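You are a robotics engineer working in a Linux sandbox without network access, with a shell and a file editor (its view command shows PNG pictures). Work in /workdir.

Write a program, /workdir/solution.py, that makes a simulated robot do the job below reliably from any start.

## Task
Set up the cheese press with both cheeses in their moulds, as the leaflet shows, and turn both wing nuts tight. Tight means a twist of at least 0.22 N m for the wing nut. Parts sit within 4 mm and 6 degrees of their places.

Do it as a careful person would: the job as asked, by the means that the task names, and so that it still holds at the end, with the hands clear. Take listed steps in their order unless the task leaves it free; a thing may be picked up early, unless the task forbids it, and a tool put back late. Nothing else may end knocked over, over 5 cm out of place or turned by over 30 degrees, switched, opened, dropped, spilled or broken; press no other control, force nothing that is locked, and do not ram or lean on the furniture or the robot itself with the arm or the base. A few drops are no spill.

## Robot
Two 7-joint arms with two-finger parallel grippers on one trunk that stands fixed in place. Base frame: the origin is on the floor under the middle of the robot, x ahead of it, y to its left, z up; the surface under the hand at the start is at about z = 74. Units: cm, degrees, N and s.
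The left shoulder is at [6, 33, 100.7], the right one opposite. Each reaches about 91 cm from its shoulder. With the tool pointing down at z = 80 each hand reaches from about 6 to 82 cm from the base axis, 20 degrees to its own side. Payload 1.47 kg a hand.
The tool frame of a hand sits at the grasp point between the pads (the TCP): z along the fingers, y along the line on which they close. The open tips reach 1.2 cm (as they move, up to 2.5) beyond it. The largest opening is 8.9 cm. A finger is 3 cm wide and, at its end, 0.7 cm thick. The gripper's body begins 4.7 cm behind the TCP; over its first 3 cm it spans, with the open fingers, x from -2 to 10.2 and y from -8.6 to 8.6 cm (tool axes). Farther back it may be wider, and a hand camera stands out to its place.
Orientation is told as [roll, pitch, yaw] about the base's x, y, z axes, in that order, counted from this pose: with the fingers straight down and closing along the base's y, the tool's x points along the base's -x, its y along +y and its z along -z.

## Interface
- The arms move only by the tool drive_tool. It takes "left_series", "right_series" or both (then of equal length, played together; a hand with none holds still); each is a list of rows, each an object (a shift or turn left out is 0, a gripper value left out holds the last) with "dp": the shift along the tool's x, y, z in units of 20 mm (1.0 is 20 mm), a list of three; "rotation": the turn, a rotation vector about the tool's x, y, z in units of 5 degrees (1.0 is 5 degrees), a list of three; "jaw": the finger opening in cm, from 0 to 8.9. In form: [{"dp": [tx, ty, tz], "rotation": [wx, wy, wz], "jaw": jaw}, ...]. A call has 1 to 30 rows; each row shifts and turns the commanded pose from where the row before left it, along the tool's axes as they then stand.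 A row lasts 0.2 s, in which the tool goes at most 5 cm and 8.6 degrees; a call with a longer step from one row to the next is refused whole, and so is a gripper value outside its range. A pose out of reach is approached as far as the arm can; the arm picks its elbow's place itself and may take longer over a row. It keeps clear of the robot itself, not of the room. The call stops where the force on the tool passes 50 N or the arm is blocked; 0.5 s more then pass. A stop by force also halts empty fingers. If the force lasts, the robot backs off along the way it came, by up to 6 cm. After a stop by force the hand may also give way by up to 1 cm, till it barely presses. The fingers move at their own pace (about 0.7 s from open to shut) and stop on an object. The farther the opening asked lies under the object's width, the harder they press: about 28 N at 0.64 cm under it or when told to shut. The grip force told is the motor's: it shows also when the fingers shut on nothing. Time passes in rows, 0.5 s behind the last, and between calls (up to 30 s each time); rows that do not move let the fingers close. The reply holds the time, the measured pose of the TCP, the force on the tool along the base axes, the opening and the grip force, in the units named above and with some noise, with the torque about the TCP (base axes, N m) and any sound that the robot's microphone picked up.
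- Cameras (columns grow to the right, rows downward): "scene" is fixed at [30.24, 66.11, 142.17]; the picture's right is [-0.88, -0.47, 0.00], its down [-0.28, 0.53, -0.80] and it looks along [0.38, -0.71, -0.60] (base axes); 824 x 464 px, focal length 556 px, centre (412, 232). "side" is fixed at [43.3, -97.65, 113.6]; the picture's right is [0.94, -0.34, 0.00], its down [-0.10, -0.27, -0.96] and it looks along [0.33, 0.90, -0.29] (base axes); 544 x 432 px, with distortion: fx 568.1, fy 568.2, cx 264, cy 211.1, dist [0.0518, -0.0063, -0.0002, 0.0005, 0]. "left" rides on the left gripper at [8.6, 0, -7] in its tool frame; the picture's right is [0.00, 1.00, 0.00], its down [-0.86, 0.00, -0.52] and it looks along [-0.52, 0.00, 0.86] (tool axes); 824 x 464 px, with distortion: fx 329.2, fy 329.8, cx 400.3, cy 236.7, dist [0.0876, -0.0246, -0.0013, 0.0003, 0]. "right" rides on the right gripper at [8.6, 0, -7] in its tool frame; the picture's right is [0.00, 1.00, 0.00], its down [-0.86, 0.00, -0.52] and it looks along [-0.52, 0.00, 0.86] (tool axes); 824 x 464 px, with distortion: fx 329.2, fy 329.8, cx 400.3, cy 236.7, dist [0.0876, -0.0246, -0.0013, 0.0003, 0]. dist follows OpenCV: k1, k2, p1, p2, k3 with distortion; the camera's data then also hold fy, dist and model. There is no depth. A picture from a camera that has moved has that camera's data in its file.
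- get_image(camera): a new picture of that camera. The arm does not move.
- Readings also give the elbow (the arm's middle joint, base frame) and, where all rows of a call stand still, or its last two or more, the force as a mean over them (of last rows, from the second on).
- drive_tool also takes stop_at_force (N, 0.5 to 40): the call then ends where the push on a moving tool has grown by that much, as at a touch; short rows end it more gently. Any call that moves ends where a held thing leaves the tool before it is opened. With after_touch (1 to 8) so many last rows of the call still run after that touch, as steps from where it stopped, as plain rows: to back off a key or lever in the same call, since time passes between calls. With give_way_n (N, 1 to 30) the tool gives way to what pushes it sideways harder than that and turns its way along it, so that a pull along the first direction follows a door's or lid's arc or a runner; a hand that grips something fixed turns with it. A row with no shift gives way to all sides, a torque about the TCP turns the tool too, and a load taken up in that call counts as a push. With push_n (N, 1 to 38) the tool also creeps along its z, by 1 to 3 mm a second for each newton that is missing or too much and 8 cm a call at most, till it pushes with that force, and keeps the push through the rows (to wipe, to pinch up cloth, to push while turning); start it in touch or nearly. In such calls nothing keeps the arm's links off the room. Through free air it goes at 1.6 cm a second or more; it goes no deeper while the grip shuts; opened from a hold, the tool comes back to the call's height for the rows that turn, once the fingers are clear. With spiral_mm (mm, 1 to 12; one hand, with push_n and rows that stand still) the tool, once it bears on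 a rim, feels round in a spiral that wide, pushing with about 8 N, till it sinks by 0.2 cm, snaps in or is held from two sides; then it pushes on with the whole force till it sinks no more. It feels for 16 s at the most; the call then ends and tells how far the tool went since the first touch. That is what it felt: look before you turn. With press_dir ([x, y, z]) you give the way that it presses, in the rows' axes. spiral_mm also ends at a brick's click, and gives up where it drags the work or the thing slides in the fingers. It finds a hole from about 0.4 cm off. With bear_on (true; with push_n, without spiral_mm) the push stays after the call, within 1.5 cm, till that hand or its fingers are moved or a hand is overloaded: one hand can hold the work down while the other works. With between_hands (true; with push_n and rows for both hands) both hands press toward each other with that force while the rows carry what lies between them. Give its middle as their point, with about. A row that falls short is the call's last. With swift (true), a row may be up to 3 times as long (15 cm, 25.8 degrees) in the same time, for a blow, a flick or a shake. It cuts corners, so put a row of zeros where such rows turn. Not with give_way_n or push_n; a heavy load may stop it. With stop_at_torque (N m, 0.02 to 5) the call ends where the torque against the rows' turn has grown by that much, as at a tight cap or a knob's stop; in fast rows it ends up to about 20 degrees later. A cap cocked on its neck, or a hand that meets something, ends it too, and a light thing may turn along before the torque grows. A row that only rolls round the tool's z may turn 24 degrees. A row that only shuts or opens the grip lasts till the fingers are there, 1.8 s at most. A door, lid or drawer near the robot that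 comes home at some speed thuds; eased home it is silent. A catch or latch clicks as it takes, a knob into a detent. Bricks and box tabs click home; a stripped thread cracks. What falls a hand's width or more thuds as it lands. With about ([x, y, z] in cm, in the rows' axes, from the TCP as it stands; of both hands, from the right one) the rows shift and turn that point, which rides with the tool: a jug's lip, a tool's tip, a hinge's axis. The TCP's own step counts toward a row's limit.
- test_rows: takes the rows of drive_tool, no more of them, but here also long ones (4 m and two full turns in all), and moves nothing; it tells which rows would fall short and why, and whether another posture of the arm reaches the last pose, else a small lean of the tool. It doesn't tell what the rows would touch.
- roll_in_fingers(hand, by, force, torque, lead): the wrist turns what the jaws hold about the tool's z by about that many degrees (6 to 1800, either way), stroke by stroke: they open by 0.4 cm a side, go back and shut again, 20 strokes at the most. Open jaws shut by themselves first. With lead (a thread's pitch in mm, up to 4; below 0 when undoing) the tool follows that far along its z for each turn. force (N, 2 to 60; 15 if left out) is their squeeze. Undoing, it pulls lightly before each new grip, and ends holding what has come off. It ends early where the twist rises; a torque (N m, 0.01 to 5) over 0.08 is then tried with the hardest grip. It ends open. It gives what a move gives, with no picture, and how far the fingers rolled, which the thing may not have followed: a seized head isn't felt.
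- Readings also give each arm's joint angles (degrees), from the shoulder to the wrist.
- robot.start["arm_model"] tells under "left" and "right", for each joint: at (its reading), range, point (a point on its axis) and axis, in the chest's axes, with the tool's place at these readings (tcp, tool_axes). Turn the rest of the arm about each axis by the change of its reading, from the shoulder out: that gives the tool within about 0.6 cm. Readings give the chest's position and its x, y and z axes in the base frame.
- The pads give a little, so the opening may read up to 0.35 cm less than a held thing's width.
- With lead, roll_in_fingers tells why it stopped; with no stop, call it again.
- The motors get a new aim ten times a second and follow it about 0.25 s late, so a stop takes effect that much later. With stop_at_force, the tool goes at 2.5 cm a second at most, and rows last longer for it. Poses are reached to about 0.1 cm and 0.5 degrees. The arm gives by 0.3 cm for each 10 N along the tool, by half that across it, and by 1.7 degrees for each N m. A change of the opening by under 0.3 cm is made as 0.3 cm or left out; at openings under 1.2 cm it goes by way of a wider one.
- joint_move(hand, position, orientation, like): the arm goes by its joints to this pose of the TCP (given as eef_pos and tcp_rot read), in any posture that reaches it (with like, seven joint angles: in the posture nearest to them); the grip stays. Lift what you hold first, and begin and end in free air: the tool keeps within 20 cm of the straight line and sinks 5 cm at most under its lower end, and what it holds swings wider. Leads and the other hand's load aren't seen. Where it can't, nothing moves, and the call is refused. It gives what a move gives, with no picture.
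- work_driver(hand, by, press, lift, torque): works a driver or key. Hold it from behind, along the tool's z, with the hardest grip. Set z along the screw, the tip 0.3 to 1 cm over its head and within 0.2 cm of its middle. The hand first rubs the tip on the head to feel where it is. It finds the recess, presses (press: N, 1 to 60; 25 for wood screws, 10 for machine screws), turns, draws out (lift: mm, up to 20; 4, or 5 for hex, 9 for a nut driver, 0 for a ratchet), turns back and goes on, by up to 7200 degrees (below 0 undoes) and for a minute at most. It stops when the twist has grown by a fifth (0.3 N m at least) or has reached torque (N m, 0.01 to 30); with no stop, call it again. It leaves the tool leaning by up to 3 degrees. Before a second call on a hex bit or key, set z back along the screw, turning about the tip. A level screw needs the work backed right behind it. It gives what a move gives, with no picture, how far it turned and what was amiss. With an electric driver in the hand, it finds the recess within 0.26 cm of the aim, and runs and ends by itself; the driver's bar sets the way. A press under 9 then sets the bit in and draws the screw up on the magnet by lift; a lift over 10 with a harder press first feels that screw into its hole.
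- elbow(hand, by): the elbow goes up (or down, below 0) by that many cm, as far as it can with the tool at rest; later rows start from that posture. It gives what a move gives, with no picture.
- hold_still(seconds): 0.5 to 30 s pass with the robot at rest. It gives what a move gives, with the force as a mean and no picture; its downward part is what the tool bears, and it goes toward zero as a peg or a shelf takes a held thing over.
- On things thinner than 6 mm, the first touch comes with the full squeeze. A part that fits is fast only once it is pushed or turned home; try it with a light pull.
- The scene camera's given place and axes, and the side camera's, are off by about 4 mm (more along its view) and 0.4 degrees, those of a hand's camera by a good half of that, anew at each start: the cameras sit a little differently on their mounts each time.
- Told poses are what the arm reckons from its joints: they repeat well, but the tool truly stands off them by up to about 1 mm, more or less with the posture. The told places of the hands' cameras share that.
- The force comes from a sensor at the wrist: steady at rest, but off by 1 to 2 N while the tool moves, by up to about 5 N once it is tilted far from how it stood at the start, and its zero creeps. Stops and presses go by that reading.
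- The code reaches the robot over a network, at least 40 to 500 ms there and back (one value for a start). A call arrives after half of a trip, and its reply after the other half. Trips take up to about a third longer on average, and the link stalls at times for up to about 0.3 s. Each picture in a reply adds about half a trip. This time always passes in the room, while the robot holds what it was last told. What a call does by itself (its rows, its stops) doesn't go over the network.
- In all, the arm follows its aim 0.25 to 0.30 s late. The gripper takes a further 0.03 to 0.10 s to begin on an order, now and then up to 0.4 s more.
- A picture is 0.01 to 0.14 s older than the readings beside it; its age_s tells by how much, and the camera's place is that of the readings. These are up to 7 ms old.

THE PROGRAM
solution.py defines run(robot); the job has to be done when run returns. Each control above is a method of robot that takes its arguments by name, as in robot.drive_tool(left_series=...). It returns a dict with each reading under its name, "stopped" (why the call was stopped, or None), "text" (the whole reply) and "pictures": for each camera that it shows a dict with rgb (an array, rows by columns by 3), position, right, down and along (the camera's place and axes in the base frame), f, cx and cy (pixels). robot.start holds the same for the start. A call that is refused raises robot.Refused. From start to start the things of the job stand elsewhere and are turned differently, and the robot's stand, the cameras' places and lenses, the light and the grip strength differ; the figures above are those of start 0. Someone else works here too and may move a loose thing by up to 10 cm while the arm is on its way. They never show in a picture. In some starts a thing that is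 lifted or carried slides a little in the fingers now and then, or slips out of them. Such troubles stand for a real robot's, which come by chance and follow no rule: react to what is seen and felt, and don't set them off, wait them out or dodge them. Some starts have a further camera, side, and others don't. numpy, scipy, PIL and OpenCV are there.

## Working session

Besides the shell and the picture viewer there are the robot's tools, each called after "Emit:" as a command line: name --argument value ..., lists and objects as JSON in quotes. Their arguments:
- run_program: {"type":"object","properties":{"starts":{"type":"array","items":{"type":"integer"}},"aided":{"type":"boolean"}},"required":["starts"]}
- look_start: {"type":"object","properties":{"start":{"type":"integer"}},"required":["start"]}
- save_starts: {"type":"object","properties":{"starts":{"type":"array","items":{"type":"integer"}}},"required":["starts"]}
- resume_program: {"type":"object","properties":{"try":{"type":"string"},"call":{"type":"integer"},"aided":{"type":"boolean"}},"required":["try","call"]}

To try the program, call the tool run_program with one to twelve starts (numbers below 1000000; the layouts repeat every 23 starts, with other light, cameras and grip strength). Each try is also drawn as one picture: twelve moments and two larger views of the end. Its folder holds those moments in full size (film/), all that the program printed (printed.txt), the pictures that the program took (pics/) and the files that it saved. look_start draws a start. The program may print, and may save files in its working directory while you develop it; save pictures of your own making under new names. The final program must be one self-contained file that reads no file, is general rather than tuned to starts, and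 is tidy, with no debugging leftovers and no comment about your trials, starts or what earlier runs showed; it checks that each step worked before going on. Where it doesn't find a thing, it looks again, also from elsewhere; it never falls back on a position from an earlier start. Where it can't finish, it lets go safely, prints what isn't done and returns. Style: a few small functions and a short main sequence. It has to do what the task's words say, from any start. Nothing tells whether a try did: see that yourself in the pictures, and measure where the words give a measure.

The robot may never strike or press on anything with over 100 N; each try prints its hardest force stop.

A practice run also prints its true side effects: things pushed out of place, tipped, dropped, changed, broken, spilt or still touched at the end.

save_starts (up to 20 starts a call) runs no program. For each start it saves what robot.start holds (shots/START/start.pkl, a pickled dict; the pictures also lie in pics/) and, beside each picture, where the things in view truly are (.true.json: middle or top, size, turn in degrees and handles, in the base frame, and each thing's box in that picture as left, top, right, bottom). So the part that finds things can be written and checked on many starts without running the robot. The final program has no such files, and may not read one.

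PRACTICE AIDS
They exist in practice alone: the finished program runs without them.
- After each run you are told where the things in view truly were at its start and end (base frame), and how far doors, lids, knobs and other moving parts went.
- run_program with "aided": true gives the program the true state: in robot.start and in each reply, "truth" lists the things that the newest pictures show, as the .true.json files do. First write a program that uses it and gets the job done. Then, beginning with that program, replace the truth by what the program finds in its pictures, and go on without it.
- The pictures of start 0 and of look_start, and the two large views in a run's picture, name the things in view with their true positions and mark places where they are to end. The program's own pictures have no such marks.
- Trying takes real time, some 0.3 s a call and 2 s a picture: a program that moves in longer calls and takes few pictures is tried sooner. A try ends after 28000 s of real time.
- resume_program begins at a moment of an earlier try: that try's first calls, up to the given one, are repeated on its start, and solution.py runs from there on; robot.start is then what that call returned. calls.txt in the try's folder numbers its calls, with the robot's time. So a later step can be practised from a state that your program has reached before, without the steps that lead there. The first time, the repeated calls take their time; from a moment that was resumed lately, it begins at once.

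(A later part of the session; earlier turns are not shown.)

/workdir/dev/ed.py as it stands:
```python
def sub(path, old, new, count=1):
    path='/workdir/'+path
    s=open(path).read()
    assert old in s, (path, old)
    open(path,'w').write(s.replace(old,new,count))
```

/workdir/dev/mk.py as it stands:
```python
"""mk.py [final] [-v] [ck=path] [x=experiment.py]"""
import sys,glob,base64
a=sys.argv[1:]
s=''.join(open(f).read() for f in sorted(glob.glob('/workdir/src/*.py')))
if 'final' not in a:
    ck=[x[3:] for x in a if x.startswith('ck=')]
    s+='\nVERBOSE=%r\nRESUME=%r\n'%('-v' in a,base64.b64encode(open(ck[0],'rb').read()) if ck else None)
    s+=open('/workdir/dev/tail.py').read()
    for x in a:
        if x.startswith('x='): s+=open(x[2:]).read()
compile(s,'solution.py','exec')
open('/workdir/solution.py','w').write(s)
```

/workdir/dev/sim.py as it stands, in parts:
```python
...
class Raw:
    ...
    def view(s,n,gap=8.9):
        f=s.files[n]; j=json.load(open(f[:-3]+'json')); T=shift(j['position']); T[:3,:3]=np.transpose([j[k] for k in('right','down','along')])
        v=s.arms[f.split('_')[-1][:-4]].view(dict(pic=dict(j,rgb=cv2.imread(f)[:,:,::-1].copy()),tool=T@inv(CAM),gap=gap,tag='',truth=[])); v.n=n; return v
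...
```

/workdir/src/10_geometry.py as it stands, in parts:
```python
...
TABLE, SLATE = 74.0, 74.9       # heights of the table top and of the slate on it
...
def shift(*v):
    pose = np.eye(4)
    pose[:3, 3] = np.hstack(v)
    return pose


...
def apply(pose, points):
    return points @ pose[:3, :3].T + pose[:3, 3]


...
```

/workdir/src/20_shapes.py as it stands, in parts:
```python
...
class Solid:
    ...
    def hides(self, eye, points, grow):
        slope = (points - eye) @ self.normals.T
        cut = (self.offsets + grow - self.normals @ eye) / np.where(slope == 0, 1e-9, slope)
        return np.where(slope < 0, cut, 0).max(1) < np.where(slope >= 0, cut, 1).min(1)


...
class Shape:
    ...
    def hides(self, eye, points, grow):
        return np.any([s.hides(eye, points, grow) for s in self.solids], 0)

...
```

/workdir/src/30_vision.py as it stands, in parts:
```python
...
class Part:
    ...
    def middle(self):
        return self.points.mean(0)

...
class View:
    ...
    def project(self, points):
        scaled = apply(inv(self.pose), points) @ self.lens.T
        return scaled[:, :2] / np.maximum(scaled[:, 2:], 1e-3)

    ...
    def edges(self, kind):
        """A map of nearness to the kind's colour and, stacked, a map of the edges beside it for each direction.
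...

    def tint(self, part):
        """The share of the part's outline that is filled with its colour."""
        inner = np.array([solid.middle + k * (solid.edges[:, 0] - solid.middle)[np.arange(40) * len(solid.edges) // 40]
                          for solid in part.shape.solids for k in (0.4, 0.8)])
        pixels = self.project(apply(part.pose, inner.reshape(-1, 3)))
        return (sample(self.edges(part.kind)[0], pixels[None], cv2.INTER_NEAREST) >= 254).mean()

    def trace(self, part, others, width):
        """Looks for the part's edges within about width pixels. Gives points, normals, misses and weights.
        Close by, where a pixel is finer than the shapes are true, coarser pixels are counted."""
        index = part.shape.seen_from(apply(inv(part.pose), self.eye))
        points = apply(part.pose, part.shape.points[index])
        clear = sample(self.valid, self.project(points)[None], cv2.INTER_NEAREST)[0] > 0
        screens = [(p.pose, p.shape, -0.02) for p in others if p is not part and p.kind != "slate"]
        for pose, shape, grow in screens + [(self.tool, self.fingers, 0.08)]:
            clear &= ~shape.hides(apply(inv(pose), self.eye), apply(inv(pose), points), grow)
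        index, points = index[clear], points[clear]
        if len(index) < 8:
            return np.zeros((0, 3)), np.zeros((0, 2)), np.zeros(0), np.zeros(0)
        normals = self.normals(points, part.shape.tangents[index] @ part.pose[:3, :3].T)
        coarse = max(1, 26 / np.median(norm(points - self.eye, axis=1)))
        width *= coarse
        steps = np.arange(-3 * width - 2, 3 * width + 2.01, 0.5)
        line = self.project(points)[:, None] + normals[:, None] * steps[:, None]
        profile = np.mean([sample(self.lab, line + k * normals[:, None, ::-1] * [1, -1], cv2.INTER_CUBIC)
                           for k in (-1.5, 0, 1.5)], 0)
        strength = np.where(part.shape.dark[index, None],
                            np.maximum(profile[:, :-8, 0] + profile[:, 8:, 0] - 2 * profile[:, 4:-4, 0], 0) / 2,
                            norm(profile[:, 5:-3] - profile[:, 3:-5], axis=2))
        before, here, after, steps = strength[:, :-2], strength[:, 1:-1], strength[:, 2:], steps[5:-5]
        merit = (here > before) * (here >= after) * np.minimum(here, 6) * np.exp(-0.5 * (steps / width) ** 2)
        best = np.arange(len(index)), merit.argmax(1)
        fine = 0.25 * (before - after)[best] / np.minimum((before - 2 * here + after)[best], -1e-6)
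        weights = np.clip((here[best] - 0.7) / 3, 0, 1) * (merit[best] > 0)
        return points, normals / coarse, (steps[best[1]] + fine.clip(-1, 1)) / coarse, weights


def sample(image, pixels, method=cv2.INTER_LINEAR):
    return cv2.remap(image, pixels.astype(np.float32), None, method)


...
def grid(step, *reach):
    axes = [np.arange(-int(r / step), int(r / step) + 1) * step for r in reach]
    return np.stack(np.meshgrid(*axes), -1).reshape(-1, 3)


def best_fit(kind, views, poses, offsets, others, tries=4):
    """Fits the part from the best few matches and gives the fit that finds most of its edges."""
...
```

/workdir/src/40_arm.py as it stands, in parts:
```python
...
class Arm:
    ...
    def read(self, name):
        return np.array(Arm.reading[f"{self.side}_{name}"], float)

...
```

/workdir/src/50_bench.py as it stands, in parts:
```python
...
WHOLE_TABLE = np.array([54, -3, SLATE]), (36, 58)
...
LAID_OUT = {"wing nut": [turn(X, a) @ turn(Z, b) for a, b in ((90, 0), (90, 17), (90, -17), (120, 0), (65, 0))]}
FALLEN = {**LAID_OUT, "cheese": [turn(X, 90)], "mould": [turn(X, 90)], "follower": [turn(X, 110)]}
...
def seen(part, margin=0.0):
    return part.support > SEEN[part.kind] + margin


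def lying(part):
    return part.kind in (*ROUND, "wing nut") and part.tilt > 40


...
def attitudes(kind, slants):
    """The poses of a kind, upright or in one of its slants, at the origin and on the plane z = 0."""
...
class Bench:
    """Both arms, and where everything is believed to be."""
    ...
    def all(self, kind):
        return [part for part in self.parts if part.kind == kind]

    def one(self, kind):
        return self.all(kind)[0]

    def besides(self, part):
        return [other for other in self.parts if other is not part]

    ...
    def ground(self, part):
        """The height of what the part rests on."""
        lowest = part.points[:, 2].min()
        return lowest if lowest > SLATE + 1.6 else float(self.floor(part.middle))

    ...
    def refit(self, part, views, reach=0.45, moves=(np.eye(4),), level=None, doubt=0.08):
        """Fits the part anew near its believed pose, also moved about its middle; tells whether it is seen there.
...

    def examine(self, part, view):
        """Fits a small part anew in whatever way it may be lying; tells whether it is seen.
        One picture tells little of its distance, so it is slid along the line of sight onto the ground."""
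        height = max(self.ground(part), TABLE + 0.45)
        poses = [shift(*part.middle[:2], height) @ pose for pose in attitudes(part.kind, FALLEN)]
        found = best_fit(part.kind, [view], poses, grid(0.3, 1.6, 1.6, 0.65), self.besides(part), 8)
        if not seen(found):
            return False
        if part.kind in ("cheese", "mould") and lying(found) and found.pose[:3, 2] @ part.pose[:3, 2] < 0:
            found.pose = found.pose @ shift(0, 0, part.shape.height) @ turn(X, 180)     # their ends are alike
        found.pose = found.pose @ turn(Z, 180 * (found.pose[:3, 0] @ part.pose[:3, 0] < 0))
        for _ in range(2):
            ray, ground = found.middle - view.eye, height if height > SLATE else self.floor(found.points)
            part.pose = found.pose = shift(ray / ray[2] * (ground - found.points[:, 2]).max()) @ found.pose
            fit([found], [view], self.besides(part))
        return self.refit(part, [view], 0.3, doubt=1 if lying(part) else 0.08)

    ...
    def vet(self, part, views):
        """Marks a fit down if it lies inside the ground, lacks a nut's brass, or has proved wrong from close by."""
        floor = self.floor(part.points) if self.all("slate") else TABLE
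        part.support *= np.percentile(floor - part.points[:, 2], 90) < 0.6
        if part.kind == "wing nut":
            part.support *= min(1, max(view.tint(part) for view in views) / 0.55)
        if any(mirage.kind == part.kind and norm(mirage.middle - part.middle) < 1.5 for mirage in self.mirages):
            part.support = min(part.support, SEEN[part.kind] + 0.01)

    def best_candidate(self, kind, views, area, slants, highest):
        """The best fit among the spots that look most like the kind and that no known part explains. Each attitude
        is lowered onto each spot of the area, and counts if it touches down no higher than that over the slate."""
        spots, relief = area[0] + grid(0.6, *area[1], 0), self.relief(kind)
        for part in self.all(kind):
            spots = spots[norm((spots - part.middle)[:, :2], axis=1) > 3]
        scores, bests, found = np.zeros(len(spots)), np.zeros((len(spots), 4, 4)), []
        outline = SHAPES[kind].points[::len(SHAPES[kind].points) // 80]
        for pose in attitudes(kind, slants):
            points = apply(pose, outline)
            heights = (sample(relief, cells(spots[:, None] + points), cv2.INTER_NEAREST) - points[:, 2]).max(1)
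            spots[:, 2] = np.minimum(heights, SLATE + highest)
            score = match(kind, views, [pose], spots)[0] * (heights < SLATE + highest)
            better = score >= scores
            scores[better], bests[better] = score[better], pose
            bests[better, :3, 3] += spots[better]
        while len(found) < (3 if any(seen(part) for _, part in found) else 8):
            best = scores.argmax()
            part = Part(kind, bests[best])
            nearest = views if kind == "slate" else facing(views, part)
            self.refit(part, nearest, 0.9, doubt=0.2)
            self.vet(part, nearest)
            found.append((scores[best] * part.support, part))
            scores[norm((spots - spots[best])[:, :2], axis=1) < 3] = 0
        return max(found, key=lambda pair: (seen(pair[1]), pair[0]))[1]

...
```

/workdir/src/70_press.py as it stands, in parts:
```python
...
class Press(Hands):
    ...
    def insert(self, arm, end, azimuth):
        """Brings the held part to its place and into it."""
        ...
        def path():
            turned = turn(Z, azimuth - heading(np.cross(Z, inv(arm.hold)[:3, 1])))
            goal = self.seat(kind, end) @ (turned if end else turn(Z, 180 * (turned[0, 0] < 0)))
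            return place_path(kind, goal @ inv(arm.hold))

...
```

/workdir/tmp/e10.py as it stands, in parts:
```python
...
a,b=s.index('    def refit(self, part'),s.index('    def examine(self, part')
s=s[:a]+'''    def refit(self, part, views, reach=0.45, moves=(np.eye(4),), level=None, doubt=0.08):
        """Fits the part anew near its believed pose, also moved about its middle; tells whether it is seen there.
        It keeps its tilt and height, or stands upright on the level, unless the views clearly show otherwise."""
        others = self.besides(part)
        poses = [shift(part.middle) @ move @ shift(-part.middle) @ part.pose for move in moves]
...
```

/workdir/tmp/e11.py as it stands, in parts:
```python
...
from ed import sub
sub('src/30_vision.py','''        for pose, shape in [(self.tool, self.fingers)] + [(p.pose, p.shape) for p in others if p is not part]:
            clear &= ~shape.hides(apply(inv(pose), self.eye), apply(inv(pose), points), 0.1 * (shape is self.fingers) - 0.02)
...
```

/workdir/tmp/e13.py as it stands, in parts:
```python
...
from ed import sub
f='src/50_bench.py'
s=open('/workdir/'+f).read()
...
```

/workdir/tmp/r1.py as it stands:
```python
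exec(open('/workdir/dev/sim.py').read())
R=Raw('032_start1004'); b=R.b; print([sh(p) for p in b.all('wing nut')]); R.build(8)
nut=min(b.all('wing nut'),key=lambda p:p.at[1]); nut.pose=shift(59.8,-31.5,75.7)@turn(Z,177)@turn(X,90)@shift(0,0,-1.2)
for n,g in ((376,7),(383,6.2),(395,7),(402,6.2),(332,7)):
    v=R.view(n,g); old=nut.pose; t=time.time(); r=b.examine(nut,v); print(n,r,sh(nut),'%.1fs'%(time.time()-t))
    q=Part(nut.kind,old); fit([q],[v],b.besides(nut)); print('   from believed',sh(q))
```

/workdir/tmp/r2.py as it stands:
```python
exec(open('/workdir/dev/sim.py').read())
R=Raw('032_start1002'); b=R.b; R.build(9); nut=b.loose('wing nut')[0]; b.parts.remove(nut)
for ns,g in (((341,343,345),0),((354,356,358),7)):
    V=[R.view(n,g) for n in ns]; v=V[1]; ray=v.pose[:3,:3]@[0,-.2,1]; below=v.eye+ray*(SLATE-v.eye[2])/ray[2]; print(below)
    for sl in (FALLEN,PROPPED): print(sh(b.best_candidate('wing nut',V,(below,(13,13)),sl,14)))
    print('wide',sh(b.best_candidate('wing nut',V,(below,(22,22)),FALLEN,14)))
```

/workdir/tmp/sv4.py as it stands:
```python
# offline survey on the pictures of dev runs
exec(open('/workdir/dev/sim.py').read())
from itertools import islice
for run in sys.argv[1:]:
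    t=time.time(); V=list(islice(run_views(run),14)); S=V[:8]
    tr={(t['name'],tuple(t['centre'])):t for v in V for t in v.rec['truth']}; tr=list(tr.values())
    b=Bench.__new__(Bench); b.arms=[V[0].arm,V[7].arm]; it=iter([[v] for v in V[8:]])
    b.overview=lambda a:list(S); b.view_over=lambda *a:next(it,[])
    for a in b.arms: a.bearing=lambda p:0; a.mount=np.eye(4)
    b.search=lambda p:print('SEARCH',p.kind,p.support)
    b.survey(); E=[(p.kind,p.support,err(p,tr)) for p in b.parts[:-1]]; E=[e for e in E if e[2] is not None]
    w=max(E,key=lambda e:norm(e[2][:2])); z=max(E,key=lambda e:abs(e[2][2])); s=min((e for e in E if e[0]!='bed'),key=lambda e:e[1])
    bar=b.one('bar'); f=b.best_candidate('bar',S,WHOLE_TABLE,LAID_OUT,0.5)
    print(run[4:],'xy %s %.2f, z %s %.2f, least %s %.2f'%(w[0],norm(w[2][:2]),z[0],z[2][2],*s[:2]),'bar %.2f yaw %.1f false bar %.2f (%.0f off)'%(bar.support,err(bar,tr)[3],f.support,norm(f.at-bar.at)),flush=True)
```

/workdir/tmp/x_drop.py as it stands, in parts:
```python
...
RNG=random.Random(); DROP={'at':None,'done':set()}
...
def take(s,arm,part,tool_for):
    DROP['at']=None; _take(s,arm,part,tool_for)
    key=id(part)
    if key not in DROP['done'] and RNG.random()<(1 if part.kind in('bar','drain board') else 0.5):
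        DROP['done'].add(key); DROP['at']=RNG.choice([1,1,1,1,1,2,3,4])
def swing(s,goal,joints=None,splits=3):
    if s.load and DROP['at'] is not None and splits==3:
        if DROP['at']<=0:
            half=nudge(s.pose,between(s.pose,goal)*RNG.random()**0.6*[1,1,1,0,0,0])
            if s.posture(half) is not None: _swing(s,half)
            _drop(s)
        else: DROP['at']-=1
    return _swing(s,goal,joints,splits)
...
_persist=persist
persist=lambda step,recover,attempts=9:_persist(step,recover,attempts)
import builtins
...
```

View /workdir/tmp/a.png

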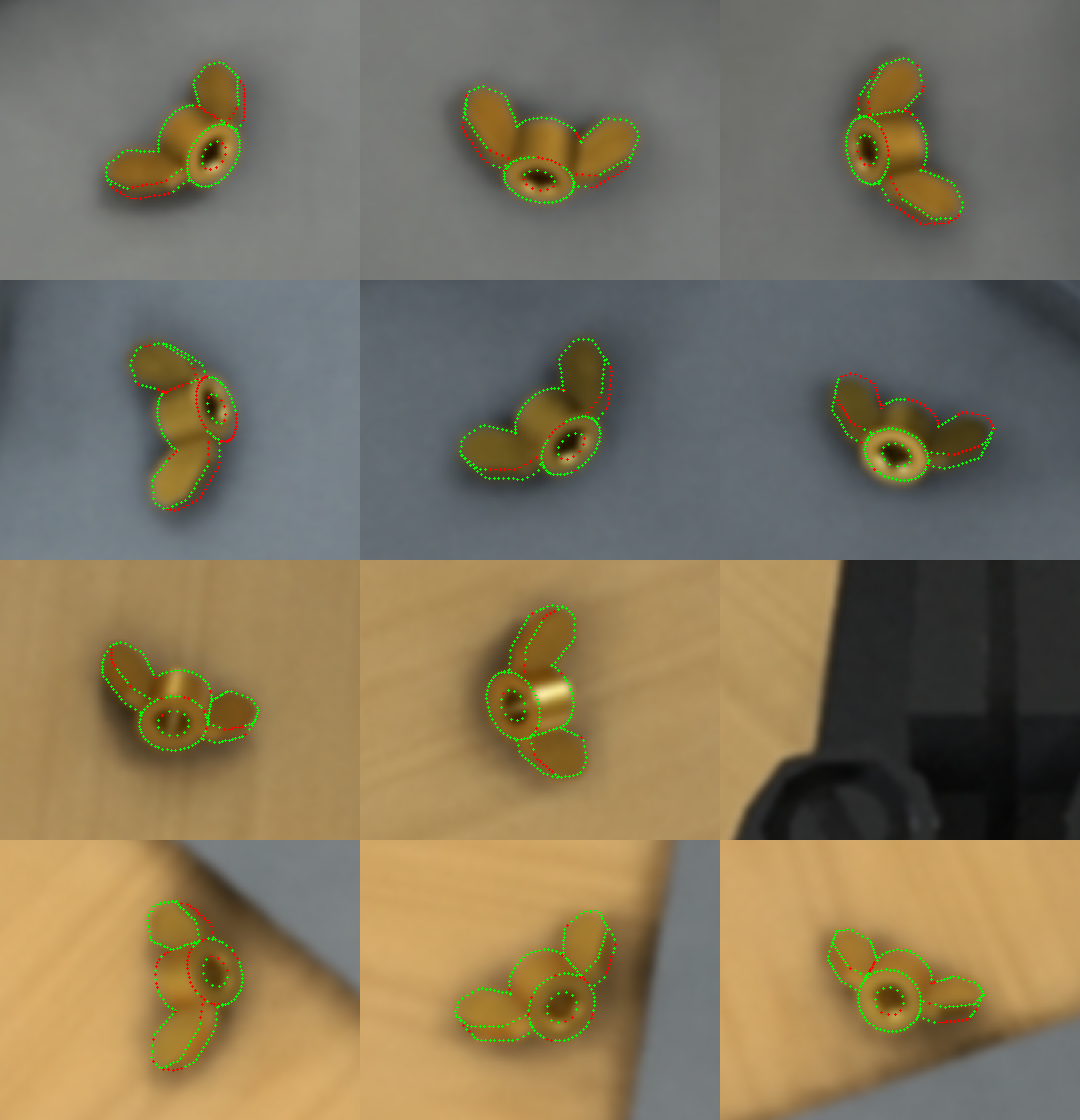

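```bash
cd /workdir; cat > tmp/e1.py <<'E'
import sys; sys.path.insert(0,'/workdir/dev')
from ed import sub
sub('src/50_bench.py','''    def examine(self, part, view):
        """Fits a small part anew in whatever way it may be lying; tells whether it is seen.
        One picture tells little of its distance, so it is slid along the line of sight onto the ground."""
        height = max(self.ground(part), TABLE + 0.45)
        poses = [shift(*part.middle[:2], height) @ pose for pose in attitudes(part.kind, FALLEN)]
        found = best_fit(part.kind, [view], poses, grid(0.3, 1.6, 1.6, 0.65), self.besides(part), 8)
        if not seen(found):
''','''    def any_way_up(self, part, views):
        """The best fit of a small part near its believed place, in whatever way it may be lying."""
        height = max(self.ground(part), TABLE + 0.45)
        poses = [shift(*part.middle[:2], height) @ pose for pose in attitudes(part.kind, FALLEN)]
        return best_fit(part.kind, views, poses, grid(0.3, 1.6, 1.6, 0.65), self.besides(part), 8)

    def examine(self, part, view):
        """Fits a small part anew; tells whether it is seen. One picture tells little of its distance,
        so it is slid along the line of sight onto the ground."""
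        height, found = self.ground(part), self.any_way_up(part, [view])
        if not seen(found):
''')
sub('src/50_bench.py','''            self.refit(part, nearest, 0.9, doubt=0.2)
''','''            if kind == "wing nut":      # the spots are too far apart to tell how it lies
                part = self.any_way_up(part, nearest)
            self.refit(part, nearest, 0.9, doubt=0.2)
''')
E
python3 tmp/e1.py; awk 'length>120' src/*.py; export OMP_NUM_THREADS=1; (python3 tmp/s1.py 030_start1:430,553,577,589 024_start6:382,435 031_start212 028_start110:241,319 027_start108:299,350 > tmp/o1.txt 2>&1 &  python3 tmp/s1.py 030_start9:454,466,479,556 031_start221:340,406 027_start102 027_start103:255,305 028_start115 028_start127 031_start216:272 > tmp/o2.txt 2>&1; wait); cat tmp/o1.txt tmp/o2.txt | cut -c1-150;  python3 tmp/r1.py | grep -v believed & python3 tmp/r2.py; wait
```

```text
030 1 430 wing nut [50.58 -8.43 76.68] t122 s0.73 err [-0.05 -0.12  0.35 -0.47  1.92] 8s
030 1 553 wing nut [61.07  5.84 79.32] t80 s0.84 err [ -1.8   16.61 -10.98  89.69  80.16] 8s
030 1 577 wing nut overview [([32.9, 22.9, 74.8], 120), ([64.0, -11.1, 90.5], 0)]
030 1 589 wing nut overview [([32.9, 22.9, 74.8], 120), ([64.0, -11.1, 90.5], 0)]
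024 6 382 wing nut [56.93 16.81 75.84] t118 s0.66 err [ 0.12 -0.12 -0.43 -0.43 -1.63] 9s
024 6 435 wing nut [38.36  9.08 75.28] t121 s0.81 err [ 0.1  -0.11 -0.14  0.67  1.48] 5s
031 212 217 wing nut [ 67.25 -25.87  76.12] t121 s0.80 err [ 0.07 -0.09 -0.2   0.2   1.27] 8s
031 212 327 wing nut [54.86 35.21 74.9 ] t0 s0.84 err [-0.04 -0.09  0.   -0.04  0.  ] 5s
028 110 241 wing nut [ 52.22 -16.16  74.9 ] t0 s0.90 err [0.02 0.04 0.   0.08 0.  ] 5s
028 110 319 wing nut [65.02 49.46 75.75] t122 s0.73 err [-0.17 -0.12  0.3   0.05  2.48] 9s
027 108 299 wing nut [ 46.56 -30.89  74.9 ] t93 s0.83 err [ 0.07 -0.21 -0.06  0.29  2.97] 5s
027 108 350 wing nut [ 60.68 -35.01  75.93] t92 s0.89 err [ 0.01 -0.09  0.08  0.63  2.49] 5s
030 9 454 wing nut overview [([41.4, -1.8, 74.9], 90), ([63.7, -20.5, 90.5], 0)]
030 9 466 wing nut overview [([41.4, -1.8, 74.9], 90), ([63.7, -20.5, 90.5], 0)]
030 9 479 wing nut overview [([41.4, -1.8, 74.9], 90), ([63.7, -20.5, 90.5], 0)]
030 9 556 wing nut [47.96 -1.09 74.9 ] t0 s0.81 err [ 0.06 -0.09  0.   -0.3   0.  ] 5s
031 221 340 wing nut [48.69 -8.55 74.9 ] t0 s0.84 err [ 0.09 -0.05  0.    0.69  0.  ] 5s
031 221 406 wing nut [52.37  2.96 74.9 ] t0 s0.84 err [-0.03 -0.04  0.    0.32  0.  ] 5s
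027 102 218 wing nut [ 52.67 -11.24  76.16] t87 s0.84 err [-0.11 -0.04  0.42  0.77 -2.9 ] 5s
027 102 258 wing nut [45.76 -3.17 74.9 ] t0 s0.82 err [-0.14  0.03  0.   -0.26  0.  ] 5s
027 103 255 wing nut [ 56.03 -32.09  74.9 ] t0 s0.81 err [-0.07  0.01  0.   -0.23  0.  ] 6s
027 103 305 wing nut [36.71 -5.31 74.  ] t0 s0.86 err [-0.09 -0.01  0.   -0.05  0.  ] 6s
028 115 231 wing nut [ 52.61 -20.21  74.9 ] t0 s0.86 err [ 0.21 -0.01  0.   -0.23  0.  ] 6s
028 115 310 wing nut [52.02  5.53 74.9 ] t0 s0.87 err [0.02 0.03 0.   0.61 0.  ] 5s
028 127 258 wing nut [46.69 -4.09 74.9 ] t0 s0.87 err [-0.11 -0.09  0.   -0.35  0.  ] 5s
028 127 336 wing nut [46.71  2.59 74.9 ] t0 s0.84 err [ 0.01 -0.11  0.   -0.24  0.  ] 5s
031 216 272 wing nut [ 56.46 -37.29  74.9 ] t0 s0.88 err [ 0.06  0.01  0.   -0.35  0.  ] 5s
['wing nut [47.52 10.36 75.15] y82 t90 s0.76', 'wing nut [ 44.84 -20.49  74.9 ] y-9 t90 s0.80']
376 True wing nut [ 59.89 -31.35  75.87] y177 t119 s0.74 0.7s
383 True wing nut [ 59.88 -31.3   75.87] y177 t120 s0.87 0.7s
395 True wing nut [ 59.87 -31.33  75.87] y177 t119 s0.74 0.6s
402 True wing nut [ 59.84 -31.28  75.88] y176 t120 s0.87 0.6s
332 False wing nut [ 59.84 -31.28  75.88] y176 t120 s0.87 0.3s
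[65.69 10.42 74.9 ]
wing nut [71.05  9.73 75.81] y1 t0 s0.56
wing nut [65.84  6.97 77.27] y93 t88 s0.27
wide wing nut [44.1  12.96 74.7 ] y82 t91 s0.83
[68.89  3.58 74.9 ]
wing nut [65.84 -6.24 77.53] y90 t88 s0.21
wing nut [65.83 -6.21 77.56] y90 t88 s0.21
wide wing nut [ 70.23 -12.45  87.28] y148 t12 s0.78
```

```bash
cd /workdir; cat > tmp/e1.py <<'E'
import sys; sys.path.insert(0,'/workdir/dev')
from ed import sub
sub('src/30_vision.py','''    def tint(self, part):
        """The share of the part's outline that is filled with its colour."""
        inner = np.array([solid.middle + k * (solid.edges[:, 0] - solid.middle)[np.arange(40) * len(solid.edges) // 40]
                          for solid in part.shape.solids for k in (0.4, 0.8)])
        pixels = self.project(apply(part.pose, inner.reshape(-1, 3)))
        return (sample(self.edges(part.kind)[0], pixels[None], cv2.INTER_NEAREST) >= 254).mean()
''','''    def in_sight(self, points, part, others):
        """Which of the part's points are in the picture and not behind the fingers or the other parts."""
        clear = sample(self.valid, self.project(points)[None], cv2.INTER_NEAREST)[0] > 0
        screens = [(p.pose, p.shape, -0.02) for p in others if p is not part and p.kind != "slate"]
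        for pose, shape, grow in screens + [(self.tool, self.fingers, 0.08)]:
            clear &= ~shape.hides(apply(inv(pose), self.eye), apply(inv(pose), points), grow)
        return clear

    def tint(self, part, others):
        """The share of the part that is in sight and has its colour."""
        inner = [solid.middle + k * (solid.edges[:, 0] - solid.middle)[np.arange(40) * len(solid.edges) // 40]
                 for solid in part.shape.solids for k in (0.4, 0.8)]
        points = apply(part.pose, np.vstack(inner))
        nearness = sample(self.edges(part.kind)[0], self.project(points)[None], cv2.INTER_NEAREST)[0]
        return np.mean((nearness >= 254) & self.in_sight(points, part, others))
''')
sub('src/30_vision.py','''        clear = sample(self.valid, self.project(points)[None], cv2.INTER_NEAREST)[0] > 0
        screens = [(p.pose, p.shape, -0.02) for p in others if p is not part and p.kind != "slate"]
        for pose, shape, grow in screens + [(self.tool, self.fingers, 0.08)]:
            clear &= ~shape.hides(apply(inv(pose), self.eye), apply(inv(pose), points), grow)
        index, points''','''        clear = self.in_sight(points, part, others)
        index, points''')
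sub('src/50_bench.py','max(view.tint(part) for view in views)','max(view.tint(part, self.parts) for view in views)')
E
python3 tmp/e1.py; awk 'length>120' src/*.py; export OMP_NUM_THREADS=1; (python3 tmp/s1.py 030_start1:430,553,577,583,589,595,601,613,625 024_start6:382,435 031_start212 028_start110:241,319 > tmp/o1.txt 2>&1 &  python3 tmp/s1.py 030_start9:454,466,479,556 031_start221:340,406 027_start102 027_start103:255,305 028_start115 028_start127 031_start216:272 > tmp/o2.txt 2>&1; wait); cat tmp/o1.txt tmp/o2.txt | cut -c1-150;  python3 tmp/r2.py
```

```text
030 1 430 wing nut [50.58 -8.43 76.68] t122 s0.73 err [-0.05 -0.12  0.35 -0.47  1.92] 11s
030 1 553 wing nut overview [([32.9, 22.9, 74.8], 120), ([64.0, -11.1, 90.5], 0)]
030 1 577 wing nut overview [([32.9, 22.9, 74.8], 120), ([64.0, -11.1, 90.5], 0)]
030 1 583 wing nut overview [([32.9, 22.9, 74.8], 120), ([64.0, -11.1, 90.5], 0)]
030 1 589 wing nut overview [([32.9, 22.9, 74.8], 120), ([64.0, -11.1, 90.5], 0)]
030 1 595 wing nut overview [([32.9, 22.9, 74.8], 120), ([64.0, -11.1, 90.5], 0)]
030 1 601 wing nut overview [([32.9, 22.9, 74.8], 120), ([64.0, -11.1, 90.5], 0)]
030 1 613 wing nut overview [([32.9, 22.9, 74.8], 120), ([64.0, -11.1, 90.5], 0)]
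030 1 625 wing nut overview [([32.9, 22.9, 74.8], 120), ([64.0, -11.1, 90.5], 0)]
024 6 382 wing nut [56.93 16.81 75.84] t118 s0.66 err [ 0.12 -0.12 -0.43 -0.43 -1.63] 9s
024 6 435 wing nut [38.36  9.08 75.28] t121 s0.81 err [ 0.1  -0.11 -0.14  0.67  1.48] 5s
031 212 217 wing nut [ 67.25 -25.87  76.12] t121 s0.80 err [ 0.07 -0.09 -0.2   0.2   1.27] 8s
031 212 327 wing nut [54.86 35.21 74.9 ] t0 s0.84 err [-0.04 -0.09  0.   -0.04  0.  ] 5s
028 110 241 wing nut [ 52.22 -16.16  74.9 ] t0 s0.90 err [0.02 0.04 0.   0.08 0.  ] 5s
028 110 319 wing nut [65.02 49.46 75.75] t122 s0.73 err [-0.17 -0.12  0.3   0.05  2.48] 8s
030 9 454 wing nut overview [([41.4, -1.8, 74.9], 90), ([63.7, -20.5, 90.5], 0)]
030 9 466 wing nut overview [([41.4, -1.8, 74.9], 90), ([63.7, -20.5, 90.5], 0)]
030 9 479 wing nut overview [([41.4, -1.8, 74.9], 90), ([63.7, -20.5, 90.5], 0)]
030 9 556 wing nut [47.96 -1.09 74.9 ] t0 s0.81 err [ 0.06 -0.09  0.   -0.3   0.  ] 5s
031 221 340 wing nut [48.69 -8.55 74.9 ] t0 s0.84 err [ 0.09 -0.05  0.    0.69  0.  ] 6s
031 221 406 wing nut [52.37  2.96 74.9 ] t0 s0.84 err [-0.03 -0.04  0.    0.32  0.  ] 5s
027 102 218 wing nut [ 52.67 -11.24  76.16] t87 s0.84 err [-0.11 -0.04  0.42  0.77 -2.9 ] 6s
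027 102 258 wing nut [45.76 -3.17 74.9 ] t0 s0.82 err [-0.14  0.03  0.   -0.26  0.  ] 6s
027 103 255 wing nut [ 56.03 -32.09  74.9 ] t0 s0.81 err [-0.07  0.01  0.   -0.23  0.  ] 5s
027 103 305 wing nut [36.71 -5.31 74.  ] t0 s0.86 err [-0.09 -0.01  0.   -0.05  0.  ] 5s
028 115 231 wing nut [ 52.61 -20.21  74.9 ] t0 s0.86 err [ 0.21 -0.01  0.   -0.23  0.  ] 5s
028 115 310 wing nut [52.02  5.53 74.9 ] t0 s0.87 err [0.02 0.03 0.   0.61 0.  ] 5s
028 127 258 wing nut [46.69 -4.09 74.9 ] t0 s0.87 err [-0.11 -0.09  0.   -0.35  0.  ] 5s
028 127 336 wing nut [46.71  2.59 74.9 ] t0 s0.84 err [ 0.01 -0.11  0.   -0.24  0.  ] 5s
031 216 272 wing nut [ 56.46 -37.29  74.9 ] t0 s0.88 err [ 0.06  0.01  0.   -0.35  0.  ] 5s
[65.69 10.42 74.9 ]
wing nut [65.33  7.12 78.36] y91 t82 s0.14
wing nut [66.19 10.15 87.1 ] y-169 t84 s0.06
wide wing nut [44.1  12.96 74.7 ] y82 t91 s0.83
[68.89  3.58 74.9 ]
wing nut [65.83  7.51 78.9 ] y82 t89 s0.07
wing nut [65.83  7.51 78.9 ] y82 t89 s0.07
wide wing nut [ 68.93 -11.12  90.26] y166 t2 s0.63
```

```bash
cd /workdir; cat > tmp/e1.py <<'E'
import sys; sys.path.insert(0,'/workdir/dev')
from ed import sub
sub('src/50_bench.py','''        """Marks a fit down if it lies inside the ground, lacks a nut's brass, or has proved wrong from close by."""
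        floor = self.floor(part.points) if self.all("slate") else TABLE
        part.support *= np.percentile(floor - part.points[:, 2], 90) < 0.6
        if part.kind == "wing nut":
            part.support *= min(1, max(view.tint(part, self.parts) for view in views) / 0.55)
        if any(mirage.kind == part.kind and norm(mirage.middle - part.middle) < 1.5 for mirage in self.mirages):
''','''        """Marks a fit down if it lies inside the ground, is of a part that is known already, lacks a nut's brass,
        or has proved wrong from close by."""
        def among(parts):
            return any(other.kind == part.kind and norm(other.middle - part.middle) < 1.5 for other in parts)

        floor = self.floor(part.points) if self.all("slate") else TABLE
        if np.percentile(floor - part.points[:, 2], 90) > 0.6 or among(self.parts):
            part.support = 0.0
        if part.kind == "wing nut":
            part.support *= min(1, max(view.tint(part, self.parts) for view in views) / 0.55)
        if among(self.mirages):
''')
sub('tmp/sv4.py',"b=Bench.__new__(Bench);","b=Bench.__new__(Bench); b.mirages=[];")
sub('tmp/sv4.py',"""    bar=b.one('bar'); f=b.best_candidate('bar',S,WHOLE_TABLE,LAID_OUT,0.5)
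""","""    bar=b.one('bar'); N=[e for e in E if e[0]=='wing nut']; f=b.best_candidate('wing nut',S,WHOLE_TABLE,FALLEN,4)
""")
sub('tmp/sv4.py',"""'bar %.2f yaw %.1f false bar %.2f (%.0f off)'%(bar.support,err(bar,tr)[3],f.support,norm(f.at-bar.at))""","""'nuts',['s%.2f e%.2f y%.0f t%.0f'%(e[1],norm(e[2][:3]),*e[2][3:]) for e in N],'false nut %.2f'%f.support,f.middle.round(),'%.0fs'%(time.time()-t)""")
E
python3 tmp/e1.py; awk 'length>120' src/*.py; export OMP_NUM_THREADS=1; (timeout 560 python3 tmp/sv4.py $(cd runs; ls -d 031* 024_start6 024_start21) > tmp/o1.txt 2>&1 & timeout 560 python3 tmp/sv4.py $(cd runs; ls -d 028* 030_start1 030_start0) > tmp/o2.txt 2>&1; wait); cat tmp/o1.txt tmp/o2.txt | cut -c1-200
```

```text
start21 xy wing nut 0.18, z wing nut -0.17, least wing nut 0.80 nuts ['s0.80 e0.18 y-0 t0', 's0.80 e0.24 y1 t-9'] false nut 0.42 [ 61. -14.  78.] 86s
start6 xy mould 0.28, z mould 0.45, least mould 0.62 nuts ['s0.81 e0.12 y-2 t-6', 's0.78 e0.14 y-1 t-5'] false nut 0.20 [69. -3. 79.] 84s
start210 xy follower 0.36, z wing nut 0.12, least mould 0.78 nuts ['s0.88 e0.17 y-1 t1', 's0.82 e0.09 y0 t-0'] false nut 0.39 [ 61. -20.  78.] 87s
start211 xy cheese 0.15, z wing nut 0.15, least drain board 0.79 nuts ['s0.80 e0.13 y0 t-2', 's0.80 e0.16 y0 t-0'] false nut 0.21 [ 62. -19.  79.] 83s
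start212 xy mould 0.11, z wing nut 0.10, least drain board 0.80 nuts ['s0.82 e0.11 y-0 t-3', 's0.83 e0.12 y1 t4'] false nut 0.21 [68. -9. 78.] 86s
start214 xy wing nut 0.10, z wing nut -0.09, least wing nut 0.79 nuts ['s0.79 e0.12 y0 t-2', 's0.85 e0.13 y1 t4'] false nut 0.21 [64. 10. 78.] 86s
start110 xy mould 0.14, z wing nut 0.19, least wing nut 0.68 nuts ['s0.79 e0.20 y0 t-1', 's0.68 e0.16 y-0 t1'] false nut 0.26 [64. 15. 78.] 86s
start111 xy drain board 0.11, z wing nut 0.05, least wing nut 0.79 nuts ['s0.79 e0.05 y2 t-2', 's0.79 e0.05 y1 t-3'] false nut 0.13 [68. -3. 78.] 85s
start112 xy follower 0.04, z wing nut 0.05, least wing nut 0.83 nuts ['s0.83 e0.05 y-1 t-2', 's0.83 e0.07 y-0 t-5'] false nut 0.16 [65. 20. 78.] 87s
start113 xy cheese 0.08, z wing nut 0.12, least wing nut 0.81 nuts ['s0.82 e0.12 y-0 t0', 's0.81 e0.02 y2 t-3'] false nut 0.43 [ 60. -13.  79.] 83s
start114 xy bar 0.16, z wing nut -0.11, least drain board 0.80 nuts ['s0.84 e0.12 y0 t1', 's0.83 e0.08 y-0 t3'] false nut 0.11 [63.  4. 79.] 88s
start115 xy follower 0.37, z wing nut 0.17, least mould 0.69 nuts ['s0.82 e0.33 y0 t-2', 's0.73 e0.19 y0 t-1'] false nut 0.17 [68. -1. 79.] 88s
```

```bash
cd /workdir; rm -rf tmp/bak/src_033; cp -r src tmp/bak/src_033; python3 - <<'E'
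s=open('/workdir/tmp/x_drop.py').read()
a=s.index("    key=id(part)"); b=s.index("def swing")
s=s[:a]+'''    key=id(part); n=DROP.setdefault(key,0)
    if n<{'wing nut':3,'bar':0,'drain board':0}.get(part.kind,1) and RNG.random()<(0.7 if part.kind=='wing nut' else 0.25):
        DROP[key]+=1; DROP['at']=RNG.choice([0,1,1])
'''+s[b:]
s=s.replace("RNG.random()**0.6","RNG.random()**1.5*0.7").replace("attempts=9","attempts=14")
open('/workdir/tmp/x_drop2.py','w').write(s)
E
python3 dev/mk.py x=tmp/x_drop2.py
```

```text
(no output)
```

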